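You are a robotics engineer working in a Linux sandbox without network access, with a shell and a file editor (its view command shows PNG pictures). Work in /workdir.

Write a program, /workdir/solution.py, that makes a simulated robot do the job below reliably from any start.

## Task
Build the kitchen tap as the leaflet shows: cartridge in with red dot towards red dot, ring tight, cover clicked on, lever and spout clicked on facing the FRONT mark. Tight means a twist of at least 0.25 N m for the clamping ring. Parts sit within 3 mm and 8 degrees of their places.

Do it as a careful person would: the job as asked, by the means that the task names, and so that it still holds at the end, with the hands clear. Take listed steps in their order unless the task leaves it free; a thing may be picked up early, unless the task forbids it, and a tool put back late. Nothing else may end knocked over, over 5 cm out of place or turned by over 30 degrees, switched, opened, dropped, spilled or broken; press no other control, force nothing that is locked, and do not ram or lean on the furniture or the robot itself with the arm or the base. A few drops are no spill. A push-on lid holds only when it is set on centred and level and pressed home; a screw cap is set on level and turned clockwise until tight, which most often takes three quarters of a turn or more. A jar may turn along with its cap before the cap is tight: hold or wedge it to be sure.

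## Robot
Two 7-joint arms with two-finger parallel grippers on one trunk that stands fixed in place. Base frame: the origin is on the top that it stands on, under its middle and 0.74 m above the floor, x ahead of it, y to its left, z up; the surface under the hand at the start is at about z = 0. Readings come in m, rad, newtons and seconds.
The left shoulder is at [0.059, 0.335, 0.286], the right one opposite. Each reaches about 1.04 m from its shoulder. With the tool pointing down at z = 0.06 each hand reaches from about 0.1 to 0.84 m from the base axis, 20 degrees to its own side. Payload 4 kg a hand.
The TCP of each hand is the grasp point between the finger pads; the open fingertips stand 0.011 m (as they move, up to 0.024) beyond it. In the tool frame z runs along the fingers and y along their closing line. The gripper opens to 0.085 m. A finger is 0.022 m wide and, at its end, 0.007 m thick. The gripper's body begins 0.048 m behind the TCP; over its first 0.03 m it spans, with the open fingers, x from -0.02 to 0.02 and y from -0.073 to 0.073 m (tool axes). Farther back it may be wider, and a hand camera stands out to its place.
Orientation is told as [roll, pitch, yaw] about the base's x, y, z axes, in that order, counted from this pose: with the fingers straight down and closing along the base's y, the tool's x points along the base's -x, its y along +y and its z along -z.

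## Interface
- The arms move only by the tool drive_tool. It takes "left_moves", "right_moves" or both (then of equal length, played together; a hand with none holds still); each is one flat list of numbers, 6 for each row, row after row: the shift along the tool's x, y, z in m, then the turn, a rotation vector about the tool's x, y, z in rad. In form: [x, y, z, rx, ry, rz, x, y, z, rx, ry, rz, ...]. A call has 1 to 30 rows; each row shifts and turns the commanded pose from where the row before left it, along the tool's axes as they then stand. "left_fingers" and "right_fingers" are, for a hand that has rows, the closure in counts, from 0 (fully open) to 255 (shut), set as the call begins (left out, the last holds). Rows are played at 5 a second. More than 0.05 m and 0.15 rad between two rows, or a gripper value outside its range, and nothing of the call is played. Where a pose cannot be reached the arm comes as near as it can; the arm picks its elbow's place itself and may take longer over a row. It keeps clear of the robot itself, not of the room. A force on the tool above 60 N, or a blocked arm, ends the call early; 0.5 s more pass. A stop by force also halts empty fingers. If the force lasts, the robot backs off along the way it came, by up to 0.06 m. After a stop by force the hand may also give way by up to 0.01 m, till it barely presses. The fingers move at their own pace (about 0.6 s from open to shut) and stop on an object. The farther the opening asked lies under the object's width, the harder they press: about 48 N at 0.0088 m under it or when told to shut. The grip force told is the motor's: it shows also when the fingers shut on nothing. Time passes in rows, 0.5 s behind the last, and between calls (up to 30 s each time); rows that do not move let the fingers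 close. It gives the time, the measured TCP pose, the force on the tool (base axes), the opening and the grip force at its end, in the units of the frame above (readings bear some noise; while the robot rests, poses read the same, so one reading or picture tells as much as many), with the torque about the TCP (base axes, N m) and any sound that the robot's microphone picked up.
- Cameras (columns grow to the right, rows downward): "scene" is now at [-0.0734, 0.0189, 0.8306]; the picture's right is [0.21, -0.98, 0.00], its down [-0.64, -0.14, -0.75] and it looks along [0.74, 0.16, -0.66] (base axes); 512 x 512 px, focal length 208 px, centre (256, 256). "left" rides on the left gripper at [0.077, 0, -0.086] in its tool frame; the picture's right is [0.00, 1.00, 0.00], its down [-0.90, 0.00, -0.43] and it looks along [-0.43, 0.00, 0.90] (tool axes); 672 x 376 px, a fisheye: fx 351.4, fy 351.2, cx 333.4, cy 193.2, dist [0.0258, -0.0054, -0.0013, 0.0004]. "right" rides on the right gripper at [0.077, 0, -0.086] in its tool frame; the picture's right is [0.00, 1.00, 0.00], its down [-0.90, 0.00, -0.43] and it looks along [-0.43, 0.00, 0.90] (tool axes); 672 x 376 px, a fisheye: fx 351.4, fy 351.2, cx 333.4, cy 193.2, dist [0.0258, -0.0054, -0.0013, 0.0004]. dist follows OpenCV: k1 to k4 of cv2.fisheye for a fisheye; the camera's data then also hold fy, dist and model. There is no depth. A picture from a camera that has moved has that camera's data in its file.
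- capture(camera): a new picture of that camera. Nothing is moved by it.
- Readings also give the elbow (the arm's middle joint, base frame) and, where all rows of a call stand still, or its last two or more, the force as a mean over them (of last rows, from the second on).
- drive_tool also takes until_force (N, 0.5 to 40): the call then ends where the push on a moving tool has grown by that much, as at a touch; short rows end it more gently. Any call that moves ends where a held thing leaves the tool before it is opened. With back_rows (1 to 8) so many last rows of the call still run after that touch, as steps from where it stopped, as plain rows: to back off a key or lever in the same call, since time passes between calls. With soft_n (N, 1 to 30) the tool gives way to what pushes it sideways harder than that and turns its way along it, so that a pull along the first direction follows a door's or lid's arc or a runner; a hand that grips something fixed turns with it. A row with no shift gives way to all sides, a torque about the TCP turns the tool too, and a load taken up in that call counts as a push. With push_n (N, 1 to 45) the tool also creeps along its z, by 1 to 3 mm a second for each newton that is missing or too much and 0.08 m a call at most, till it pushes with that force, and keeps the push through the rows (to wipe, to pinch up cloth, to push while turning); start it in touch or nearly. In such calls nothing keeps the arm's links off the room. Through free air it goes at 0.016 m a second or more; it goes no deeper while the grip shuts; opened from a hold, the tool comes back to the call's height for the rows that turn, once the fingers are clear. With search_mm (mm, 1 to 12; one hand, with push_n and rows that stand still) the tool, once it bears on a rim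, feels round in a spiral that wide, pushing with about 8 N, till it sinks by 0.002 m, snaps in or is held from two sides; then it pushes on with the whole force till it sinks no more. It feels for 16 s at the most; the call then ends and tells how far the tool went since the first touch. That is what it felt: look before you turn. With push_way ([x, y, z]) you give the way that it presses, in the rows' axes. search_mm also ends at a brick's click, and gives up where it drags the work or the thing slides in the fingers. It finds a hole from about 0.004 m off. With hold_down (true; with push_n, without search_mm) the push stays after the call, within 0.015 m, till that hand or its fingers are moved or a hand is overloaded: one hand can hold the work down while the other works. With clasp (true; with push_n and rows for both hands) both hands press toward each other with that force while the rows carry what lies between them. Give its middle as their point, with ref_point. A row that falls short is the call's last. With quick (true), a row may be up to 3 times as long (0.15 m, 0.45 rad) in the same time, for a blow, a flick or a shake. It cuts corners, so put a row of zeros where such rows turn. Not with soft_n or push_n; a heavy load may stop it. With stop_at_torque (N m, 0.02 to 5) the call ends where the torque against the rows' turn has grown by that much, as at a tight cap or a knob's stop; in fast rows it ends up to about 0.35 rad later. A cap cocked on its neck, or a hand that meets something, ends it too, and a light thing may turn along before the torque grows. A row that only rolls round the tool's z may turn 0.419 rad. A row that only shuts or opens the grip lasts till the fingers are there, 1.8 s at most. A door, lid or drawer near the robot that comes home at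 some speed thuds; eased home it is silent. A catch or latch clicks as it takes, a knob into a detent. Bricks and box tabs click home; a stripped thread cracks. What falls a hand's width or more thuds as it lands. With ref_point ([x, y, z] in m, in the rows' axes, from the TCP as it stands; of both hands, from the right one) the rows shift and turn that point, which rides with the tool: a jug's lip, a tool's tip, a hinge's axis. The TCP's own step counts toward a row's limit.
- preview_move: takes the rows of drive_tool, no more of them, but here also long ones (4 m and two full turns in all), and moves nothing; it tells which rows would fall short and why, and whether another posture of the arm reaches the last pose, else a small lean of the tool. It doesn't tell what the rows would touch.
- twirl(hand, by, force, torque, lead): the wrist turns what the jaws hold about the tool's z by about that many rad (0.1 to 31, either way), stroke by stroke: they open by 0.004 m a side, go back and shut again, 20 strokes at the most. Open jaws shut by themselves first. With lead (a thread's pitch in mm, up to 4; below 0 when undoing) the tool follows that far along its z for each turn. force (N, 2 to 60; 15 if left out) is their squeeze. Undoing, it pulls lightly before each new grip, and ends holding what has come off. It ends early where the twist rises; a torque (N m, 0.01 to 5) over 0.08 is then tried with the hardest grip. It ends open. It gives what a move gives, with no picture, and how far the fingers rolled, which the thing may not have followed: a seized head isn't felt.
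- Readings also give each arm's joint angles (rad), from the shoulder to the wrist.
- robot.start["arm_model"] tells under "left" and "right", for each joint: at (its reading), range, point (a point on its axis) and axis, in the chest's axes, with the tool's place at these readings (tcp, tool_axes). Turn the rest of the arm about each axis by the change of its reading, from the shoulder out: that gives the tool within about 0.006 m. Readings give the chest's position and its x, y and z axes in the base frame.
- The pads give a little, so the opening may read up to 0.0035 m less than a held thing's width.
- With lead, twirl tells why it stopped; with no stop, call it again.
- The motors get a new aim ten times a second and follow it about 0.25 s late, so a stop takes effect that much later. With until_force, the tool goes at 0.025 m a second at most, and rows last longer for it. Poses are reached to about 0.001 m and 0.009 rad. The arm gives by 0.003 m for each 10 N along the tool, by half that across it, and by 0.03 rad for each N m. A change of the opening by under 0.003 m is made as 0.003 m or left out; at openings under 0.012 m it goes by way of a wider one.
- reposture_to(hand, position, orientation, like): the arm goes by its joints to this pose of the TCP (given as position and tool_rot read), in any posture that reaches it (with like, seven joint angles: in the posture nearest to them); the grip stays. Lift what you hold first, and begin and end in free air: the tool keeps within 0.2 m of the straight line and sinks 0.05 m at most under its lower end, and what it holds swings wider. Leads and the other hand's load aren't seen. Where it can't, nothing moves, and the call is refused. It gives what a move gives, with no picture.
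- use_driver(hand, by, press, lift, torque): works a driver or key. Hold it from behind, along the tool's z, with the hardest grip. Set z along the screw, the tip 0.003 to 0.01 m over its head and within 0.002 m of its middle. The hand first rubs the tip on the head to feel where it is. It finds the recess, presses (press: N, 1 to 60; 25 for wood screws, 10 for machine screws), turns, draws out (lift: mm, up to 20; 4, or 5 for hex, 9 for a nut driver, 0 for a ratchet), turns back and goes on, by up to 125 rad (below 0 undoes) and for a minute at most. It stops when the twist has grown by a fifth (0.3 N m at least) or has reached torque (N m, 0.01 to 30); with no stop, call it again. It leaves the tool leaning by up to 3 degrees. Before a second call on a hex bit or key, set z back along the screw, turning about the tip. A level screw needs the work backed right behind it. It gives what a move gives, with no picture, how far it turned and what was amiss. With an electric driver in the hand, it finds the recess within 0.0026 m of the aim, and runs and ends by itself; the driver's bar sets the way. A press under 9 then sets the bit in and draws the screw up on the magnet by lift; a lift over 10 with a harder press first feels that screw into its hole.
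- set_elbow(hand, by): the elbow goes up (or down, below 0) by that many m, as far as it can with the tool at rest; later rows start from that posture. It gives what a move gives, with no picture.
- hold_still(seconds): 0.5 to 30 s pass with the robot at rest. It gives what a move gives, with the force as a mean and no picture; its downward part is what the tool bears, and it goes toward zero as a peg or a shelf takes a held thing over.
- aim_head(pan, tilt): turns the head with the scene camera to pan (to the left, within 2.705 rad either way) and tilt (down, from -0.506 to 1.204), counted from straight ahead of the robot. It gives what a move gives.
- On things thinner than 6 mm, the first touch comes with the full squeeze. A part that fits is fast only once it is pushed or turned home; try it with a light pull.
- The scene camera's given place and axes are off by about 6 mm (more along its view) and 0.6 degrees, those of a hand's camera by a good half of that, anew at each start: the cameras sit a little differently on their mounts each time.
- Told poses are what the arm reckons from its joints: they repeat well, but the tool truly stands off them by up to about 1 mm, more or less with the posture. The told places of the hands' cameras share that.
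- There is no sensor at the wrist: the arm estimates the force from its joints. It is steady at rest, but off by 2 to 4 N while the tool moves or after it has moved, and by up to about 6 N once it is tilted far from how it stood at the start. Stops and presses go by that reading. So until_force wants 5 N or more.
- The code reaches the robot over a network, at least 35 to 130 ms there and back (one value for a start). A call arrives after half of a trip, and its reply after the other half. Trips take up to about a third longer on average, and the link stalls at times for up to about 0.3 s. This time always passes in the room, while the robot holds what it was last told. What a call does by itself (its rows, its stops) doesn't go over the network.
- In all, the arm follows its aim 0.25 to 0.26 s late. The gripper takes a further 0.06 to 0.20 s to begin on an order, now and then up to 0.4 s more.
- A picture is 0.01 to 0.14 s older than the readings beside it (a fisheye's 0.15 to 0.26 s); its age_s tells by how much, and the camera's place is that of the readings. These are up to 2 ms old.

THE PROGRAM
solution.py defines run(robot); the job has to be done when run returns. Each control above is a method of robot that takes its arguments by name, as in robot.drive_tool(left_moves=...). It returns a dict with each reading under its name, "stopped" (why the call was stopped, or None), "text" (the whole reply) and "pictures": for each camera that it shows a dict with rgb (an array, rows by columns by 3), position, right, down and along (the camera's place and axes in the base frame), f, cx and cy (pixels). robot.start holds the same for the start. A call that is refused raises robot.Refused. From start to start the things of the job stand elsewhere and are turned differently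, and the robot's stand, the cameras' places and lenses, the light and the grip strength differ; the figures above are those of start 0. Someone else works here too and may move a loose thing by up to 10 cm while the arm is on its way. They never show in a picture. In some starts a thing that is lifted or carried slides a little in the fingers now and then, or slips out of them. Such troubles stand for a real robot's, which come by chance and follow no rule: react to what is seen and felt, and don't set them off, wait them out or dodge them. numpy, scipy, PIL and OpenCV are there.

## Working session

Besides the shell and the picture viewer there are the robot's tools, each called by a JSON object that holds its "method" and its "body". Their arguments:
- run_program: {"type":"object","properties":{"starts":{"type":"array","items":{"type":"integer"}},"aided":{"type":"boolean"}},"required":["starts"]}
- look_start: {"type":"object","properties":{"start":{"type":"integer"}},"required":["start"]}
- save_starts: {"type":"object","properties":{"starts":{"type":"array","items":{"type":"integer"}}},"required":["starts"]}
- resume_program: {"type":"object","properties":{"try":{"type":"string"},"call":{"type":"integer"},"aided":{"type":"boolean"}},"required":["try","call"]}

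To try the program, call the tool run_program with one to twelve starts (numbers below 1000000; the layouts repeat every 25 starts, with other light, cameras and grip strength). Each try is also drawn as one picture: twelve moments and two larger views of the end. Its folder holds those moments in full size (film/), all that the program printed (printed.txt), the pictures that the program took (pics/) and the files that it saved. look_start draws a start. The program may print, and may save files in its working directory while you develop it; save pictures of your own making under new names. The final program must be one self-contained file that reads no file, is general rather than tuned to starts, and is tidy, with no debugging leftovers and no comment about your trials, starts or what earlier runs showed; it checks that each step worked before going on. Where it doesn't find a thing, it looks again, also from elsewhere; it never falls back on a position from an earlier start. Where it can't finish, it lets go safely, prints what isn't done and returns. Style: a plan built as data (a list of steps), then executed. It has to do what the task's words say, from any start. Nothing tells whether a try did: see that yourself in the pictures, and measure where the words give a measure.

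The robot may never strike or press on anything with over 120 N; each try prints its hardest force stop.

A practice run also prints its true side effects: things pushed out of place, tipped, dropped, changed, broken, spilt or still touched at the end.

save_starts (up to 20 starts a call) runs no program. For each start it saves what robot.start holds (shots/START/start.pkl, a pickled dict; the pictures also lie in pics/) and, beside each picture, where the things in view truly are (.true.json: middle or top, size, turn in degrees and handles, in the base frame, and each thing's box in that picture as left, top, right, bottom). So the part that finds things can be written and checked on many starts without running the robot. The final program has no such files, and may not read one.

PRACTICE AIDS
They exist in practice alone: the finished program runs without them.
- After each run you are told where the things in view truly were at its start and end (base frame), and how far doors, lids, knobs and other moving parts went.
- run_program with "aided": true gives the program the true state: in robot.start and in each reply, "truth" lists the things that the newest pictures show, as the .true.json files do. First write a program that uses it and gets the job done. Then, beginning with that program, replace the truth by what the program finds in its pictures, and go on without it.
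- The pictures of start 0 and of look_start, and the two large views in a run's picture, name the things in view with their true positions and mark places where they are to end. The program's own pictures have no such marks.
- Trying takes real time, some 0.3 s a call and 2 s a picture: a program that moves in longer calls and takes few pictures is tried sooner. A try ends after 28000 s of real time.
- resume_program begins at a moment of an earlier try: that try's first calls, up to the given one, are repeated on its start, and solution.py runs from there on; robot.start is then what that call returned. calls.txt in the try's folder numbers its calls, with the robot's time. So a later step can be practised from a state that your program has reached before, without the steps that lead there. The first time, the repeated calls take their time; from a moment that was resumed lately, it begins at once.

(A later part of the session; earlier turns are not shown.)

```bash
cd /workdir && cat dev/src/70_fitter.py dev/src/80_plan.py
```

```text
# ---------------------------------------------------------------------------- handling

GUARD = 12          # N: a touch that ends an approach
HOVER = 0.06        # above a seat, a part is clear of the tap
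SNUG = 18           # N: a push that gets a snug part going
FIRM = 23           # N: a push that shows a part to be at its stop
TIGHT = 0.4         # N m
STROKE = 2.8        # a turn that stays in the middle of the wrist's range
MOST_LEAN = 64 * DEG
PRESSES = (12, 20, 27, 33, 39, 45, 45)


@dataclass
class Hold:
    """A grip that the hand has room for, with its opening and the poses on its way."""
    grip: Grip
    gap: float
    poses: list
    cost: float
    up: np.ndarray


def standoff(part, grip):
    """How far the tool has to draw back from a grip to be clear of the part."""
    behind = carry(inverse(grip.tool), part.shape.skin(0.004))[:, 2].min()
    return max(0.05, finger_reach(grip.width) - behind + 0.022)


def laid(part, up, spot, yaw):
    """The pose of a part that lies on a spot with one of its own directions up."""
    body = part.shape.at(turn(Z, yaw) @ resting(up))
    return shift(spot - (*body.middle[:2], body.creases(8)[:, 2].min())) @ body.pose


def least_fall(part, grip, up):
    """How far above a floor a part has to be let go for the hand to stay clear of that floor."""
    tool = laid(part, up, np.zeros(3), 0) @ grip.tool
    return max(0, 2 * MM - carry(tool, finger_points(grip.width + 0.012, 0.03))[:, 2].min(),
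               8 * MM - carry(tool, WRIST.skin(0.012))[:, 2].min())


class Fitter(Lookout):
    """Takes parts, turns them over, sets them in and makes them fast."""

    def __init__(self, robot):
        super().__init__(robot)
        self.lost_at = {}
        self.poor_rests = []    # poses from which a part could not be fitted at once

    # ---- planning

    def hold_at(self, hand, part, pose, grip, cost=0, up=Z):
        """How a hand gets to a grip on a part that has a pose, or None."""
        tool, obstacles = pose @ grip.tool, self.surroundings(hand, part)
        if is_among(tool, hand.dead_ends):
            return None
        way = [tool @ shift(0, 0, -back) for back in np.linspace(standoff(part, grip), 0, 6)]
        lifted = [shift(0, 0, height) @ tool for height in np.linspace(0, HOVER, 5)]
        poses = [way[0], tool, lifted[-1]]
        if has_room(lifted, [grip.width], obstacles) and hand.postures(poses, obstacles):
            for spare in (0.024, 0.010):
                if has_room(way, [grip.width + spare], obstacles + [part.shape.at(pose)]):
                    return Hold(grip, grip.width + spare, poses, cost + 4 * (spare < 0.02), up)
        return None

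    def holds(self, hand, part, pose, grips, ups=(Z,)):
        """Holds by which a part can be taken from a pose and brought to stand with an up."""
        rated = []
        for grip in grips:
            tool, pointing = pose @ grip.tool, grip.tool[:3, 2]
            up = min(ups, key=pointing.dot)
            leans = np.arccos(np.clip([-tool[2, 2], -up @ pointing], -1, 1))
            askew = np.abs([tool[2, 1], up @ grip.tool[:3, 1]])
            is_turned = up @ pose[2, :3] < 0.9
            if leans.max() < MOST_LEAN and askew[0] < 0.65 and askew[1] < (0.15 if is_turned else 0.5):
                rated.append((grip.cost + 4 * leans @ leans + 10 * askew.sum(), grip, up))
        for cost, grip, up in sorted(rated, key=lambda each: each[0]):
            hold = least_fall(part, grip, up) < 8 * MM and self.hold_at(hand, part, pose, grip, cost, up)
            if hold:
                yield hold

    def seatings(self, hand, part, grip):
        """Each swivel with which a part can be entered, and the tool's poses above and at the seat."""
        obstacles = self.surroundings(hand, part)
        for swivel in sorted(np.arange(-part.swivel, part.swivel + DEG, 30 * DEG), key=abs):
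            poses = [self.bench.seat(part) @ turn(Z, swivel) @ shift(0, 0, height) @ grip.tool
                     for height in (HOVER, part.loose)]
            if has_room(poses, [grip.width], obstacles) and hand.postures(poses, obstacles):
                yield swivel, poses

    def fitting_holds(self, hand, part, pose):
        """Holds by which a part can be taken from a pose straight to its seat."""
        return (hold for hold in itertools.islice(self.holds(hand, part, pose, part.grips), 12)
                if any(self.seatings(hand, part, hold.grip)))

    def leads_on(self, part, pose, stands):
        """Whether a hand can take a part from a pose to its seat or to one of the stands."""
        return any(any(self.fitting_holds(hand, part, pose))
                   or any(any(self.holds(hand, part, pose, part.handles, ups)) for ups in stands)
                   for hand in self.hands_for(pose[:3, 3]))

    def rests(self, hand, part, grip, up, near):
        """Poses on free spots in which a hand can let go of a part with a direction up."""
        others, fall = self.bench.obstacles(part), least_fall(part, grip, up)
        for spot, yaw in itertools.product(self.bench.free_spots(part, near)[:10], around(8)):
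            pose = laid(part, up, spot + fall * Z, yaw)
            if (clearance(part.shape.at(pose).skin(0.006) + 0.006 * Z, others) > 0.005
                    and self.hold_at(hand, part, pose, grip)):
                yield pose

    def shoves(self, hand, part):
        """The tool's poses for pushing a part, with shut fingers, to where it can be taken."""
        bench = self.bench
        body, obstacles = bench.body(part), self.surroundings(hand, part)
        skin, fingers = body.skin(0.004), finger_points(0, 0.005)
        floor = skin[:, 2].min()
        ways = sorted(level_ways(16), key=(body.middle - bench.body(slab).middle).dot)
        for distance, way in itertools.product((0.04, 0.07, 0.11), ways):
            slides = [shift(way * gone) for gone in spread(0.005, distance, 0.01)]
            rooms = clearance(along_poses([np.eye(4), *slides], skin[skin[:, 2] > floor + 5 * MM]), obstacles)
            if (rooms.min() < min(rooms[0] - MM, 0)
                    or not self.leads_on(part, shift(way * distance) @ body.pose, part.stands)):
                continue
            for lean, side, roll in grid((0, 30, 50), around(4), (0, np.pi)):
                tool = turn(Z, bearing(way) + side) @ turn(Y, -lean * DEG) @ TOOL_DOWN @ turn(Z, roll)
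                tips = carry(tool, fingers)
                tool = shift((*body.middle[:2], floor + 4 * MM) - tips[tips[:, 2] < tips[:, 2].min() + MM].mean(0)) @ tool
                starts = [shift(-way * back) @ tool for back in np.arange(0.02, 0.11, 0.004)]
                start = starts[np.argmax(clearance(along_poses(starts, fingers), [body]) > 4 * MM)]
                poses = [start @ shift(0, 0, -0.06), start, shift(way * (distance + 4 * MM)) @ start]
                if (has_room(between(*poses[1::-1], 6), [0], obstacles + [body])
                        and has_room(between(*poses[1:], 12), [0], obstacles) and hand.postures(poses, obstacles)):
                    yield poses
                    break

    # ---- taking and letting go

    def take(self, hand, part, holds):
        """Closes a hand on a part by the easiest of the holds. Tells whether it got to one."""
        bench = self.bench
        self.use(hand)
        hand.fingers(min(hold.gap for hold in holds))
        choice = hand.reach([(hold.cost, hold.poses) for hold in holds], self.obstacles())
        if choice is None:
            hand.dead_ends += [hold.poses[1] for hold in holds]
            return False
        grip = holds[choice].grip
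        if holds[choice].gap > hand.gap + 5 * MM:
            hand.fingers(holds[choice].gap)
        sight = bench.sight([self.look()], part)
        body = sight.fit(bench.body(part), CLOSE_GIVE)
        if sight.edge_support(body) < LIKELY:
            raise Setback(f"the {part.name} is no longer where it was")
        bench.places[part] = body.pose
        if hand.slide(body.pose @ grip.tool, until_force=GUARD):
            hand.dead_ends.append(body.pose @ grip.tool)
            raise Setback(f"the hand met something on its way to the {part.name}")
        hand.line_up(body.pose @ grip.tool)
        hand.fingers(0)
        if not -4 * MM < hand.gap - grip.width < 2.5 * MM:
            raise Setback(f"the fingers missed the {part.name}")
        hand.load = Load(part, inverse(grip.tool), grip.width, body.pose)
        self.note_hold(bench.sight([self.look()], part).fit(hand.held, GRIP_GIVE, hand.pads))
        return True

    def note_hold(self, body):
        self.hand.load.hold = inverse(self.hand.pose) @ body.pose

    def lift(self):
        del self.bench.places[self.hand.load.part]
        self.hand.rise(HOVER)

    def release(self, spare=0.012):
        hand = self.hand
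        load, hand.load = hand.load, None
        self.bench.places[load.part] = hand.pose @ load.hold
        hand.fingers(load.width + spare)

    def let_go(self):
        """Opens the fingers, widely if there is room, and draws back."""
        hand, load = self.hand, self.hand.load
        if load:
            back = shift(0, 0, -standoff(load.part, load.grip))
            way = [hand.pose, *between(hand.pose, hand.pose @ back, 5)]
            is_roomy = has_room(way, [load.width + 0.024], self.bench.obstacles(load.part))
            self.release(0.024 if is_roomy else 0.012)
            hand.slide(hand.pose @ back)

    def check_hold(self, view):
        """Follows a part that has slid up or down in the fingers. Tells whether all is as it was."""
        hand = self.hand
        sight, expected = self.bench.sight([view], hand.load.part), hand.held
        steady = sight.fit(expected, GRIP_GIVE, hand.pads)
        slid = sight.best_fit([expected.at(shift(0, 0, rise * MM) @ expected.pose)
                               for rise in (-10, -7, -4, 4, 7, 10)], SLIDE_GIVE, hand.pads)
        body = slid if sight.edge_support(slid) > 1.15 * sight.edge_support(steady) else steady
        self.note_hold(body)
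        return sight.edge_support(body) > PLAIN and np.linalg.norm(body.middle - expected.middle) < MM

    def remeasure_hold(self, view):
        """Finds out anew how the part sits, with a second picture from the side if there is one."""
        hand, bench, beside = self.hand, self.bench, self.side_view()
        sight, body, pads = bench.sight([view], hand.load.part), hand.held, hand.pads
        if beside:
            stone = self.slab_in(beside)
            if stone:
                beside.told = bench.places[slab] @ stone.back @ beside.told
            sight = bench.sight([view, beside], hand.load.part)
        moves = [pads @ shift(across * MM, 0, along * MM) @ turn(Y, angle * DEG) @ inverse(pads)
                 for across, along, angle in grid((-3, 3), (-4, 0, 4), range(-35, 36, 5))]
        moved = sight.best_fit([body.at(move @ body.pose) for move in [np.eye(4), *moves]], PIVOT_GIVE, pads)
        if beside or sight.edge_support(moved) > 1.15 * sight.edge_support(body):
            body = moved
        if sight.edge_support(body) < (SURE + LIKELY) / 2:
            raise Setback(f"it is not clear how the {hand.load.part.name} sits in the hand")
        self.note_hold(body)

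    def set_down(self, poses):
        """Lets go of the held part in the first of the poses that the hand gets to."""
        hand, load = self.hand, self.hand.load
        for pose in poses:
            path = [shift(0, 0, height) @ pose @ load.grip.tool for height in (HOVER, 0)]
            if hand.reach([(0, path)], self.obstacles(load.part)) is not None:
                self.check_hold(self.look())
                hand.line_up(shift(0, 0, HOVER - 0.02) @ pose @ load.grip.tool)
                hand.slide(shift(0, 0, -MM) @ pose @ load.grip.tool, 0.004, until_force=GUARD)
                return self.let_go()
        raise Unreachable(f"there is no place to set the {load.part.name} down")

    def fetch(self, part):
        """Lifts a part by a grip that it can be fitted with. Tells whether there is one."""
        pose = self.bench.places[part]
        for hand in self.hands_for(pose[:3, 3]):
            holds = list(self.fitting_holds(hand, part, pose))
            if holds and self.take(hand, part, holds):
                self.lift()
                return True
        return False

    def turn_over(self, part):
        """Sets a part down as near to ready for fitting as one move gets it. Tells whether it could."""
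        pose = self.bench.places[part]
        self.poor_rests.append(pose)
        for (rank, ups), hand in itertools.product(enumerate(part.stands), self.hands_for(pose[:3, 3])):
            for hold in itertools.islice(self.holds(hand, part, pose, part.handles, ups), 6):
                settled = shift(0, 0, -least_fall(part, hold.grip, hold.up) - 1.5 * MM)
                rests = (rest for rest in self.rests(hand, part, hold.grip, hold.up, pose[:3, 3])
                         if not is_among(rest, self.poor_rests)
                         and self.leads_on(part, settled @ rest, part.stands[:rank]))
                first = next(rests, None)
                if first is not None and self.take(hand, part, [hold]):
                    self.lift()
                    self.set_down(itertools.chain([first], rests))
                    return True
        return False

    def shove(self, part):
        """Pushes a part out of a cramped place."""
        for hand in self.hands_for(self.bench.body(part).middle):
            for poses in itertools.islice(self.shoves(hand, part), 4):
                self.use(hand)
                hand.fingers(0)
                if hand.reach([(0, poses)], self.obstacles()) is not None:
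                    if not hand.slide(poses[1], until_force=GUARD):
                        hand.slide(poses[2], until_force=GUARD)
                        moved = (hand.pose - poses[1])[:2, 3]
                        self.bench.places[part] = shift(moved, 0) @ self.bench.places[part]
                    hand.slide(hand.pose @ shift(0, 0, -0.06))
                    return
        raise Unreachable(f"the {part.name} lies where it can't be taken")

    # ---- fitting

    def over_seat(self, height):
        load = self.hand.load
        return self.bench.seat(load.part) @ turn(Z, load.swivel) @ shift(0, 0, height) @ load.grip.tool

    def held_height(self):
        return self.bench.offset(self.hand.load.part, self.hand.held.pose)[1]

    def slab_in(self, view):
        """The slab as a picture shows it past the held part, or None."""
        hand, bench = self.hand, self.bench
        sight = bench.sight([view], slab, hand.load.part, more=[hand.held])
        body = sight.fit(bench.body(slab), SLAB_GIVE, bench.seat(hand.load.part))
        return body if sight.edge_support(body) > LIKELY else None

    def aim(self, in_doubt=False):
        """Measures the held part and the slab anew, in one picture."""
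        hand, part, view = self.hand, self.hand.load.part, self.look()
        unchanged = self.check_hold(view)
        stone = self.slab_in(view)
        if not stone:
            raise Setback("the slab is no longer where it was")
        self.bench.places[slab] = stone.pose
        if in_doubt or not unchanged:
            self.remeasure_hold(view)
            poses = [self.over_seat(part.entry + above) for above in (4 * MM, -4 * MM)]
            if not hand.postures(poses, self.obstacles(part)):
                raise Setback(f"the {part.name} has turned too far in the fingers")

    def insert(self, part):
        """Carries the held part to the tap and enters it."""
        hand, load, bench = self.hand, self.hand.load, self.bench
        seatings = list(self.seatings(hand, part, load.grip))
        choice = hand.reach([(0 if part.is_round else 8 * abs(swivel), poses) for swivel, poses in seatings],
                            self.obstacles(part))
        if choice is None:
            raise Unreachable(f"the hand finds no way to the tap with the {part.name}")
        load.swivel = seatings[choice][0]
        for attempt in range(4):
            self.aim(in_doubt=attempt > 0)
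            hand.line_up(self.over_seat(max(self.held_height(), part.entry + 4 * MM)))
            hand.slide(self.over_seat(part.entry + 4 * MM), until_force=GUARD)
            self.aim()
            hand.line_up(self.over_seat(part.entry + 2.5 * MM))
            hand.slide(self.over_seat(part.loose), 0.002, until_force=GUARD)
            if part.snug:
                hand.bear_down(SNUG, seconds=2, soft_n=3)
                hand.ease_off()
            hand.settle()
            if not bench.has_entered(part, hand.held.pose):
                hand.bear_down(10, search_mm=3)
            hand.bear_down(2)
            view = self.look()
            if not self.check_hold(view) and bench.has_entered(part, hand.held.pose):
                self.remeasure_hold(view)
            if bench.has_entered(part, hand.held.pose):
                return
            hand.rise(max(0.01, part.entry + 8 * MM - self.held_height()))
        raise Setback(f"the {part.name} does not enter")

    def press(self, part):
        """Pushes harder and harder till the part clicks or, if it has no click, is firmly down."""
        hand = self.hand
        for force in PRESSES:
            is_down = hand.load and hand.push > FIRM and self.held_height() < MM
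            if self.link.latched if part.clicks else is_down:
                break
            hand.bear_down(force, seconds=1.4, soft_n=3)
        hand.ease_off()

    def regrip(self, part):
        """Makes sure that a hand holds a part that has entered, firmly and from above."""
        if self.hand.load and (part.firm_grips or tilt(self.hand.pose @ TOOL_DOWN) > 25 * DEG):
            self.let_go()
            self.find(part)
        if self.hand.load:
            return
        seat, pose = self.bench.seat(part), self.bench.places[part]
        if not self.bench.has_entered(part, pose):
            raise Setback(f"the {part.name} has come out again")
        swivel = heading(inverse(seat) @ pose) * part.is_round
        for hand in self.hands_for(pose[:3, 3]):
            holds = list(itertools.islice(self.holds(hand, part, pose, part.firm_grips or part.grips), 12))
            for hold in holds:
                hold.poses[2:] = between(hold.poses[1], seat @ turn(Z, swivel) @ hold.grip.tool, 2)
            holds = [hold for hold in holds if hand.postures(hold.poses, self.surroundings(hand, part))]
            if holds and self.take(hand, part, holds):
                hand.load.swivel = swivel
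                hand.slide(self.over_seat(self.held_height()))
                return
        raise Unreachable(f"no hand gets at the {part.name} on the tap")

    def push_home(self, part):
        """Pushes a part home in the grip that holds it."""
        self.regrip(part)
        self.press(part)
        self.let_go()

    def press_home(self, part, gap):
        """Presses a part home with the fingertips on its top."""
        hand, bench = self.hand, self.bench
        self.let_go()
        hand.fingers(gap)
        top = bench.body(part).skin(0.004)[:, 2].max() + finger_reach(gap)
        options = [(0, [shift(bench.seat(part)[:2, 3], top + above) @ turn(Z, yaw) @ TOOL_DOWN
                        for above in (0.035, 0.002)])
                   for yaw in heading(hand.pose @ TOOL_DOWN) + around(4)]
        choice = hand.reach(options, self.obstacles())
        if choice is None:
            raise Unreachable(f"the hand finds no way onto the {part.name}")
        hand.slide(options[choice][1][1], until_force=GUARD)
        self.press(part)
        hand.rise(0.04)

    def screw_tight(self, part):
        """Turns a part down its thread till the twist is well above what counts as tight."""
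        self.regrip(part)
        hand, bench = self.hand, self.bench
        hand.bear_down(6, soft_n=3)
        hand.bear_down(1)
        self.release()
        grips = [bench.seat(part) @ turn(Z, angle) @ shift(0, 0, 3.5 * MM) @ part.grips[0].tool
                 for angle in around(180)]
        for _ in range(16):
            hand.roll_to(-STROKE / 2 * hand.arm.roll_sign)
            hand.line_up(min(grips, key=lambda pose: apart(pose, hand.pose)[1]))
            stopped = hand.do("twirl", hand=hand.side, by=STROKE, force=25, torque=TIGHT, lead=1.5)
            if stopped:
                break
        if "torque asked for" not in str(stopped):
            raise Setback(f"the {part.name} is not tight yet ({stopped})")
        bench.places[part] = bench.seat(part)
        hand.rise(0.05)

    def inspect(self, part):
        """Makes sure that a part is at its place, and fast."""
        self.find(part)
        aside, height, *angles = self.bench.offset(part, self.bench.places[part])
        if not self.bench.has_entered(part, self.bench.places[part]) or height > 2.7 * MM or max(angles) > 5.5 * DEG:
            raise Setback(f"the {part.name} is {np.hypot(aside, height) / MM:.1f} mm and "
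                          f"{max(angles) / DEG:.0f} degrees off its place")
        if part.clicks and not self.link.latched:
            raise Setback(f"the {part.name} has not clicked")

    def recover(self, setback):
        """Leaves the hand empty and in free air."""
        hand = self.hand
        if isinstance(setback, Slip):
            self.bench.places.pop(setback.part, None)
            self.lost_at[setback.part] = setback.body.middle
        if hand is None:
            return
        if hand.load:
            self.put_away()
        if clearance(carry(hand.pose, hand.hull()), self.obstacles()) < 0.02:
            hand.fingers(hand.gap + 0.012)
            hand.slide(hand.pose @ shift(0, 0, -0.06))

    def put_away(self):
        """Puts the held part back where it came from, or else on a free spot."""
        hand, load, bench = self.hand, self.hand.load, self.bench
        hand.bear_down(1, seconds=0.4)
        if load.part in bench.places or bench.has_entered(load.part, hand.held.pose):
            return self.let_go()
        if clearance(hand.held.skin(0.006), bench.obstacles()) < 0.02:
            hand.rise(0.04)
        back = [] if bench.has_entered(load.part, load.origin) else [load.origin]
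        self.set_down(itertools.chain(back, self.rests(
            hand, load.part, load.grip, hand.held.pose[2, :3], hand.held.middle)))


# ---------------------------------------------------------------------------- the plan

@dataclass
class Step:
    goal: str
    part: Part
    fasten: Callable
    options: dict = field(default_factory=dict)


PLAN = [
    Step("cartridge in, red dot towards red dot", cartridge, Fitter.push_home),
    Step("clamping ring tight", ring, Fitter.screw_tight),
    Step("cover clicked on", cover, Fitter.press_home, {"gap": 0.031}),
    Step("lever clicked on, facing FRONT", lever, Fitter.press_home, {"gap": 0}),
    Step("spout clicked in, facing FRONT", spout, Fitter.push_home),
]
ATTEMPTS = 10


def perform(fitter, step):
    """Takes a part from wherever it is to being fast in its place."""
    part, bench = step.part, fitter.bench
    for _ in range(7):
        fitter.find(part, fitter.lost_at.pop(part, None))
        if bench.has_entered(part, bench.places[part], fully=True):
            break
        fitter.link.latched = False
        if fitter.fetch(part):
            fitter.insert(part)
            break
        if not fitter.turn_over(part):
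            fitter.shove(part)
    else:
        raise Setback(f"the {part.name} will not stand upright")
    step.fasten(fitter, part, **step.options)
    fitter.inspect(part)
    bench.fitted.append(part)


def persist(fitter, action, *arguments):
    """Tries an action till it works. Tells whether it did."""
    trouble = None
    for _ in range(ATTEMPTS):
        try:
            if trouble:
                fitter.recover(trouble)
            action(fitter, *arguments)
            return True
        except Setback as setback:
            print(f"Setback: {setback}")
            if isinstance(setback, Missing) and isinstance(trouble, Missing):
                break
            trouble = setback
    return False


def withdraw(fitter):
    fitter.recover(None)
    fitter.park()
    for fitter.hand in fitter.hands:
        fitter.park()


def run(robot):
    fitter = Fitter(robot)
    left_to_do = list(PLAN)
    if persist(fitter, Fitter.take_stock):
        while left_to_do and persist(fitter, perform, left_to_do[0]):
            print(f"Done: {left_to_do.pop(0).goal}")
    persist(fitter, withdraw)
    for step in left_to_do:
        print(f"NOT done: {step.goal}")
```

```bash
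cd /workdir && cat dev/src/50_bench.py dev/src/60_lookout.py
```

```text
# ---------------------------------------------------------------------------- the bench

# How readily a fit shifts (mm) and turns (degrees) a body along and about x, y and z.
FLAT_GIVE = (10, 10, 1, 0.2, 0.2, 5)
LOOSE_GIVE = (4, 4, 4, 8, 8, 10)
SPIN_GIVE = (1, 1, 1, 2, 2, 15)
CLOSE_GIVE = (1, 1, 0.4, 0.5, 0.5, 1)
GUIDED_GIVE = (0.15, 0.15, 1, 0.7, 0.7, 3)
SLAB_GIVE = (1, 1, 1, 0.1, 0.1, 0.2)
GRIP_GIVE = (1, 0.3, 0.2, 0.2, 0.2, 0.5)
SLIDE_GIVE = (0.5, 0.3, 2, 0.2, 0.2, 0.5)
PIVOT_GIVE = (3, 0.3, 3, 0.5, 6, 1.5)

# The support from which a thing is worth a closer look, from which it counts as seen, and from
# which a part in the fingers is taken to sit as it is thought to.
LIKELY, SURE, PLAIN = 0.17, 0.26, 0.34


class Bench:
    """What stands where on the table, as last seen."""

    def __init__(self):
        self.places = {}
        self.fitted = []
        self.unexplored = []

    def seat(self, part):
        return self.places[slab] @ part.seat

    def body(self, thing):
        return thing.shape.at(self.seat(thing) if thing in self.fitted else self.places[thing])

    def things(self, *without):
        return [thing for thing in self.places if thing not in without]

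    def sight(self, views, *without, more=()):
        things = self.things(*without)
        return Sight(views, [*map(self.body, things), *more], [self.body(leaflet)] if leaflet in things else [])

    def obstacles(self, *without):
        return [TABLE, TRUNK, *self.unexplored] + [
            thing.room.at(self.places[thing]) if thing.room else self.body(thing)
            for thing in self.things(*without)]

    def offset(self, part, pose):
        """How far a pose of a part is from its seat: sideways, in height, in tilt and in turn."""
        mouth = shift(0, 0, part.entry)
        off = inverse(self.seat(part) @ mouth) @ pose @ mouth
        return np.linalg.norm(off[:2, 3]), off[2, 3], tilt(off), abs(heading(off)) * (not part.is_round)

    def has_entered(self, part, pose, fully=False):
        """Whether the tap guides a part; with fully, whether only force takes it any deeper."""
        aside, height, tilted, turned = self.offset(part, pose)
        highest = part.loose + 2.5 * MM if fully else part.entry - 4 * MM
        return (aside < 4.5 * MM and -3 * MM < height < highest and tilted < 9 * DEG
                and turned < part.swivel + 25 * DEG)

    def guided(self, part, body, views):
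        """A part near its seat as the tap would hold it, unless the pictures speak against that."""
        aside, height, tilted, _ = self.offset(part, body.pose)
        if aside > 0.01 or abs(height) > part.entry - 4 * MM or tilted > 9 * DEG:
            return body
        sight, seat = self.sight(views, part), self.seat(part)
        seat = seat @ turn(Z, heading(inverse(seat) @ body.pose))
        inside = sight.best_fit([body.at(seat @ shift(0, 0, above)) for above in (0, 2 * MM, height)],
                                GUIDED_GIVE, seat @ shift(0, 0, part.entry))
        return inside if sight.support(inside) > 0.88 * sight.support(body) else body

    def could_lie(self, thing, body):
        """Whether a body would rest on something where it is, and not stick in it."""
        skin = body.skin(0.004 if thing in PARTS else 0.02)
        others = [TABLE, *map(self.body, self.things(thing))]
        room = np.min([other.nearness(skin, 0.01) for other in others], axis=0)
        printed = leaflet in self.things(thing) and np.mean(
            leaflet.room.at(self.places[leaflet]).distance(skin) < 0) > 0.15
        return room.min() < 5 * MM and np.mean(room < -3 * MM) < 0.1 and not printed

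    def candidates(self, thing, views, centre, half, cell=2.5 * MM, leaning=False):
        """Where in a square a thing may be, with the support for each place; the best first."""
        sight = self.sight(views, thing)
        slices = Field(sight, centre, half, cell)
        ups = thing.leaning_ups if leaning else thing.ups
        peaks = [peak for up in ups for peak in slices.sweep(
            thing.shape, resting(up), thing.floors, thing.is_round and abs(up[2]) == 1, 2 if leaning else 5)]
        seeds = [thing.shape.at(pose) for pose in self.usual_poses(thing)
                 if np.abs(pose[:2, 3] - centre[:2]).max() < half]
        seeds += [seed for _, seed in sorted(peaks, key=lambda peak: -peak[0])[:24]]
        give, spin_give = (LOOSE_GIVE, SPIN_GIVE) if thing in PARTS else (FLAT_GIVE, FLAT_GIVE)
        bodies = [sight.fit(seed, give) for seed in seeds]
        bodies += [sight.fit(seed, give, reaches=(14, 10, *REACHES)) for seed in seeds[:9]]
        rated = [(sight.support(body), body) for body in bodies if self.could_lie(thing, body)]
        kept = []
        for support, body in sorted(rated, key=lambda pair: -pair[0]):
            if support > LIKELY / 2 and all(np.linalg.norm(body.middle - other.middle) > 0.02
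                                            for _, other in kept):
                body = sight.best_fit([body.at(body.pose @ turn(Z, angle))
                                       for angle in around(thing.spins)], spin_give)
                kept.append((sight.support(body), body))
        return sorted([pair for pair in kept if pair[0] > LIKELY], key=lambda pair: -pair[0])

    def usual_poses(self, thing):
        poses = [self.places[thing]] if thing in self.places else []
        if thing in PARTS:
            poses += [self.seat(thing) @ shift(0, 0, part * thing.entry) for part in (0, 0.5, 1)]
            if thing.holder is not None:
                poses.append(self.places[thing.board] @ thing.holder)
        return poses

    def note(self, thing, views, centre, half, cell=2.5 * MM):
        """Notes a thing at its likeliest place in the pictures. Tells whether it has one."""
        found = self.candidates(thing, views, centre, half, cell)
        if found:
            self.places[thing] = found[0][1].pose
        return bool(found)

    def refresh(self, views, centre):
        """Follows whatever near a point is no longer where it was."""
        for thing in self.things(leaflet, *self.fitted):
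            body, sight = self.body(thing), self.sight(views, thing)
            if (np.linalg.norm(body.middle - centre) < 0.22
                    and sight.support(sight.fit(body, CLOSE_GIVE)) < SURE):
                self.note(thing, views, body.middle, 0.15)

    def search_spots(self, part, first):
        """Points around which to look for a part, in order."""
        spots = [first] + [self.body(thing).middle for thing in (part.board, slab, *BOARDS)]
        spots += [first + 0.2 * way for way in level_ways(6)]
        return thinned([np.r_[spot[:2], 0.02] for spot in spots], 0.08)

    def free_spots(self, part, near):
        """Places on the boards with room around them, well apart; near and roomy ones first."""
        on_board = grid(spread(-0.07, 0.07, 0.02), spread(-0.1, 0.1, 0.02), [BOARD_TOP])
        spots = np.vstack([carry(self.places[board], on_board) for board in BOARDS])
        others = [fixture.at(self.places[board]) for board, fixture in zip(BOARDS, (RAILS, PEGS))]
        others += [self.body(thing) for thing in self.things(part, *BOARDS)]
        room = clearance(spots[:, None] + np.outer((0.01, 0.06, 0.11), Z), others, 0.08)
        order = np.argsort(np.linalg.norm(spots - near, axis=1) - 4 * room)
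        return thinned(spots[order][room[order] > 0.03], 0.055)


# ---------------------------------------------------------------------------- looking

HEAD_AIMS = [(0, 0.85), (0, 1.1), (0.5, 0.85), (-0.5, 0.85), (0, 0.6)]
PARK_HEIGHT = 0.42
UNSEEN = Body(Box((150, 1400), (-1000, 1000), (-50, 300)))

# Standpoints of a hand's camera: its distance, its lean and its azimuth (in degrees, from the
# way that the arm reaches), and how far aside of the target it aims.
SLAB_VIEWS = [(0.27, 15, -130, 0.03, 0), (0.23, 40, -75, 0, 0.04), (0.21, 20, -20, -0.03, 0),
              (0.24, 42, 30, 0, -0.04), (0.21, 22, 80, 0.02, 0.02), (0.25, 35, 130, 0, 0)]
WIDE_VIEWS = [(0.34, 18, azimuth, 0, 0) for azimuth in (110, 0, -110)]
CLOSE_VIEWS = [(0.16, 35, -70, 0, 0), (0.16, 35, 70, 0, 0), (0.2, 25, 180, 0, 0),
               (0.22, 15, 70, 0, 0), (0.22, 15, -70, 0, 0)]


class Lookout:
    """Works with one hand at a time and keeps the bench up to date."""

    def __init__(self, robot):
        self.link = Link(robot)
        self.hands = [Hand(self.link, side) for side in ("left", "right")]
        self.hand = None
        self.bench = Bench()

    @property
    def other(self):
        return next(hand for hand in self.hands if hand is not self.hand)

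    def obstacles(self, *without):
        other = self.other
        load = [other.held] if other.load else []
        return [*self.bench.obstacles(*without), *other.bodies(), *load]

    def surroundings(self, hand, part):
        """What a hand has to keep clear of while it works on a part and the other is parked."""
        return self.bench.obstacles(part) + [each.arm.post for each in self.hands if each is not hand]

    def hands_for(self, point):
        """Both hands, the handier for a point first."""
        return sorted(self.hands, key=lambda hand: np.linalg.norm(point - hand.arm.shoulder)
                      - 0.1 * (hand is self.hand))

    def park(self):
        """Takes the hand at work out to its own side, above everything."""
        if self.hand is None:
            return
        side = self.hand.arm.outward
        options = [(0, [shift(0.36, 0.48 * side, PARK_HEIGHT) @ turn(Z, yaw * side * DEG) @ TOOL_DOWN])
                   for yaw in (-90, -45, -135)]
        if self.hand.reach(options, self.obstacles()) is None:
            raise Setback(f"the {self.hand.side} hand finds no way aside")
        self.hand = None

    def use(self, hand):
        if self.hand is not hand:
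            self.park()
            self.hand = hand
        if not hand.camera.calibrated:
            self.learn_camera()

    def look(self):
        hand = self.hand
        hand.settle()
        return View(self.link.picture(hand.side), hand.camera, hand.bodies()[:2] + self.other.bodies())

    def view_from(self, target, distance, lean, azimuth):
        """A picture of a point from a standpoint or from near it, or None."""
        hand, obstacles, options = self.hand, self.obstacles(), []
        if hand.gap < FULL_GAP - 2 * MM:
            hand.fingers(FULL_GAP)
        for turned, farther in itertools.product((0, 20, -20, 40, -40, 65, -65), (0, 0.04, 0.1)):
            pose = hand.vantage(target, distance + farther, lean, azimuth + turned * DEG)
            if clearance(carry(pose, hand.hull()), obstacles) > 0.025:
                options.append((abs(turned) / 10 + farther * 60, [pose]))
        return None if hand.reach(options, obstacles) is None else self.look()

    def views(self, target, standpoints, margin=0, enough=None):
        """Pictures of a point from those standpoints that the hand at work gets to."""
        outward = bearing(target - self.hand.arm.shoulder)
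        views = (self.view_from(target + (*aside, 0), distance + margin, lean * DEG, outward + azimuth * DEG)
                 for distance, lean, azimuth, *aside in standpoints)
        return list(itertools.islice(filter(None, views), enough))

    def survey(self, target, standpoints=WIDE_VIEWS, **options):
        """Two or more pictures of a point, by whichever hand gets them."""
        for hand in self.hands_for(target):
            self.use(hand)
            views = self.views(target, standpoints, **options)
            if len(views) > 1:
                return views
        raise Unreachable("the hands find no standpoints to look from")

    def side_view(self):
        """A picture of the held part by the other hand, along the closing line, or None."""
        worker, helper = self.hand, self.other
        target, closing = worker.held.middle, worker.pose[:3, 1]
        ways = sorted((closing, -closing), key=(target - helper.arm.shoulder).dot)
        self.hand = helper
        try:
            views = (self.view_from(target, 0.26, 55 * DEG, bearing(way)) for way in ways)
            view = next(filter(None, views), None) if helper.camera.calibrated else None
            self.park()
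        finally:
            self.hand = worker
        return view

    def learn_camera(self):
        """Calibrates the hand's camera on the slab, and then places the slab exactly."""
        bench, views = self.bench, []
        for margin in (0, 0.03):
            centre = bench.body(slab).middle
            views += self.views(centre, SLAB_VIEWS, margin)
            if len(views) < 3:
                continue
            balance_colours(views, bench.body(slab))
            calibrate(views, bench.body(slab))
            if bench.note(slab, views[:3], centre, 0.14, 4 * MM) and calibrate(views, bench.body(slab)):
                bench.places[slab] = bench.sight(views, slab).fit(bench.body(slab), FLAT_GIVE).pose
                balance_colours(views, bench.body(slab))
                self.hand.camera.calibrated = True
                return
        raise Setback(f"the {self.hand.side} camera could not be calibrated")

    def overview(self):
        """Finds the leaflet and the slab with the head's camera; gives the boards' poses."""
        bench, camera, ahead = self.bench, Camera(), np.array([0.45, 0, 0])
        bench.places, bench.unexplored = {}, [UNSEEN]
        for hand in self.hands:
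            hand.rise(PARK_HEIGHT - hand.pose[2, 3])
        for self.hand in self.hands:
            self.park()
        bench.unexplored = []
        for pan, tilt_down in HEAD_AIMS:
            self.link.call("aim_head", pan=pan, tilt=tilt_down)
            self.hands[0].settle()
            arms = [body for hand in self.hands for body in hand.bodies()]
            views = [View(self.link.picture("scene"), camera, arms)]
            if all(thing in bench.places or bench.note(thing, views, ahead, 0.7, 6 * MM)
                   for thing in (leaflet, slab)):
                balance_colours(views, bench.body(slab))
                found = bench.candidates(any_board, views, bench.body(slab).middle, 0.55, 6 * MM)
                boards = [body.pose for _, body in found]
                others = [pose for pose in boards if apart(pose, boards[0])[0] > 0.18]
                if others:
                    return [boards[0], others[0]]
        raise Setback("the slab, the boards and the leaflet were not all found")

    def take_stock(self):
        """Finds the slab, tells the boards apart and notes where the parts lie."""
        bench, surveys = self.bench, []
        boards = sorted(self.overview(), key=lambda pose: -pose[1, 3])
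        rough = bench.body(slab).middle
        bench.unexplored = [BOARD_ROOM.at(pose) for pose in boards]
        for pose in boards:
            views = self.survey(pose[:3, 3])
            found = bench.candidates(any_board, views, pose[:3, 3], 0.2, 4 * MM)
            if not found:
                raise Setback("a board is not where it seemed to be")
            pose = found[0][1].pose
            surveys.append((bench.sight(views).support(PEGS.at(pose)), pose, views))
        surveys.sort(key=lambda survey: survey[0])
        bench.places.update({board: pose for board, (_, pose, _) in zip(BOARDS, surveys)})
        bench.places[leaflet] = shift(bench.body(slab).middle - rough) @ bench.places[leaflet]
        bench.unexplored = []
        for part in PARTS:
            _, pose, views = surveys[BOARDS.index(part.board)]
            if not bench.note(part, views, pose[:3, 3], 0.24) and part.holder is not None:
                bench.places[part] = pose @ part.holder

    def examine(self, part, guess):
        """Looks closely where a part is thought to be, and notes it if it is seen there."""
        bench = self.bench
        bench.places[part] = guess.pose
        size = np.linalg.norm(guess.skin(0.01) - guess.middle, axis=1).max()
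        try:
            views = self.survey(guess.middle, CLOSE_VIEWS, margin=size, enough=2)
        except Unreachable:
            views = []
        if views and apart(guess.pose, bench.seat(part))[0] < 0.05:
            bench.places[slab] = bench.sight(views, slab).fit(bench.body(slab), SLAB_GIVE).pose
        for support, body in views and bench.candidates(part, views, guess.middle, size + 0.04)[:1]:
            if support > SURE and np.linalg.norm(body.middle - guess.middle) < 0.03:
                bench.places[part] = bench.guided(part, body, views).pose
                return True
        del bench.places[part]
        return False

    def guesses(self, part, near):
        """Where a part may be: its last place, then what surveys show well, then what they hint at."""
        bench, hints = self.bench, []
        if part in bench.places:
            near = bench.body(part).middle
            yield bench.body(part)
        for centre in bench.search_spots(part, bench.body(part.board).middle if near is None else near):
            try:
                views = self.survey(centre)
            except Unreachable:
                continue
            bench.refresh(views, centre)
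            for cell, leaning in ((2.5 * MM, False), (3.5 * MM, True)):
                found = bench.candidates(part, views, centre, 0.24, cell, leaning)[:2]
                yield from (body for support, body in found if support >= SURE)
                hints += [(support, body) for support, body in found if support < SURE]
        yield from (body for _, body in sorted(hints, key=lambda hint: -hint[0])[:8])

    def find(self, part, near=None):
        """Notes exactly how a part lies. If it isn't where it was, it is searched for."""
        if not any(self.examine(part, guess) for guess in self.guesses(part, near)):
            raise Missing(f"the {part.name} is nowhere to be seen")
```

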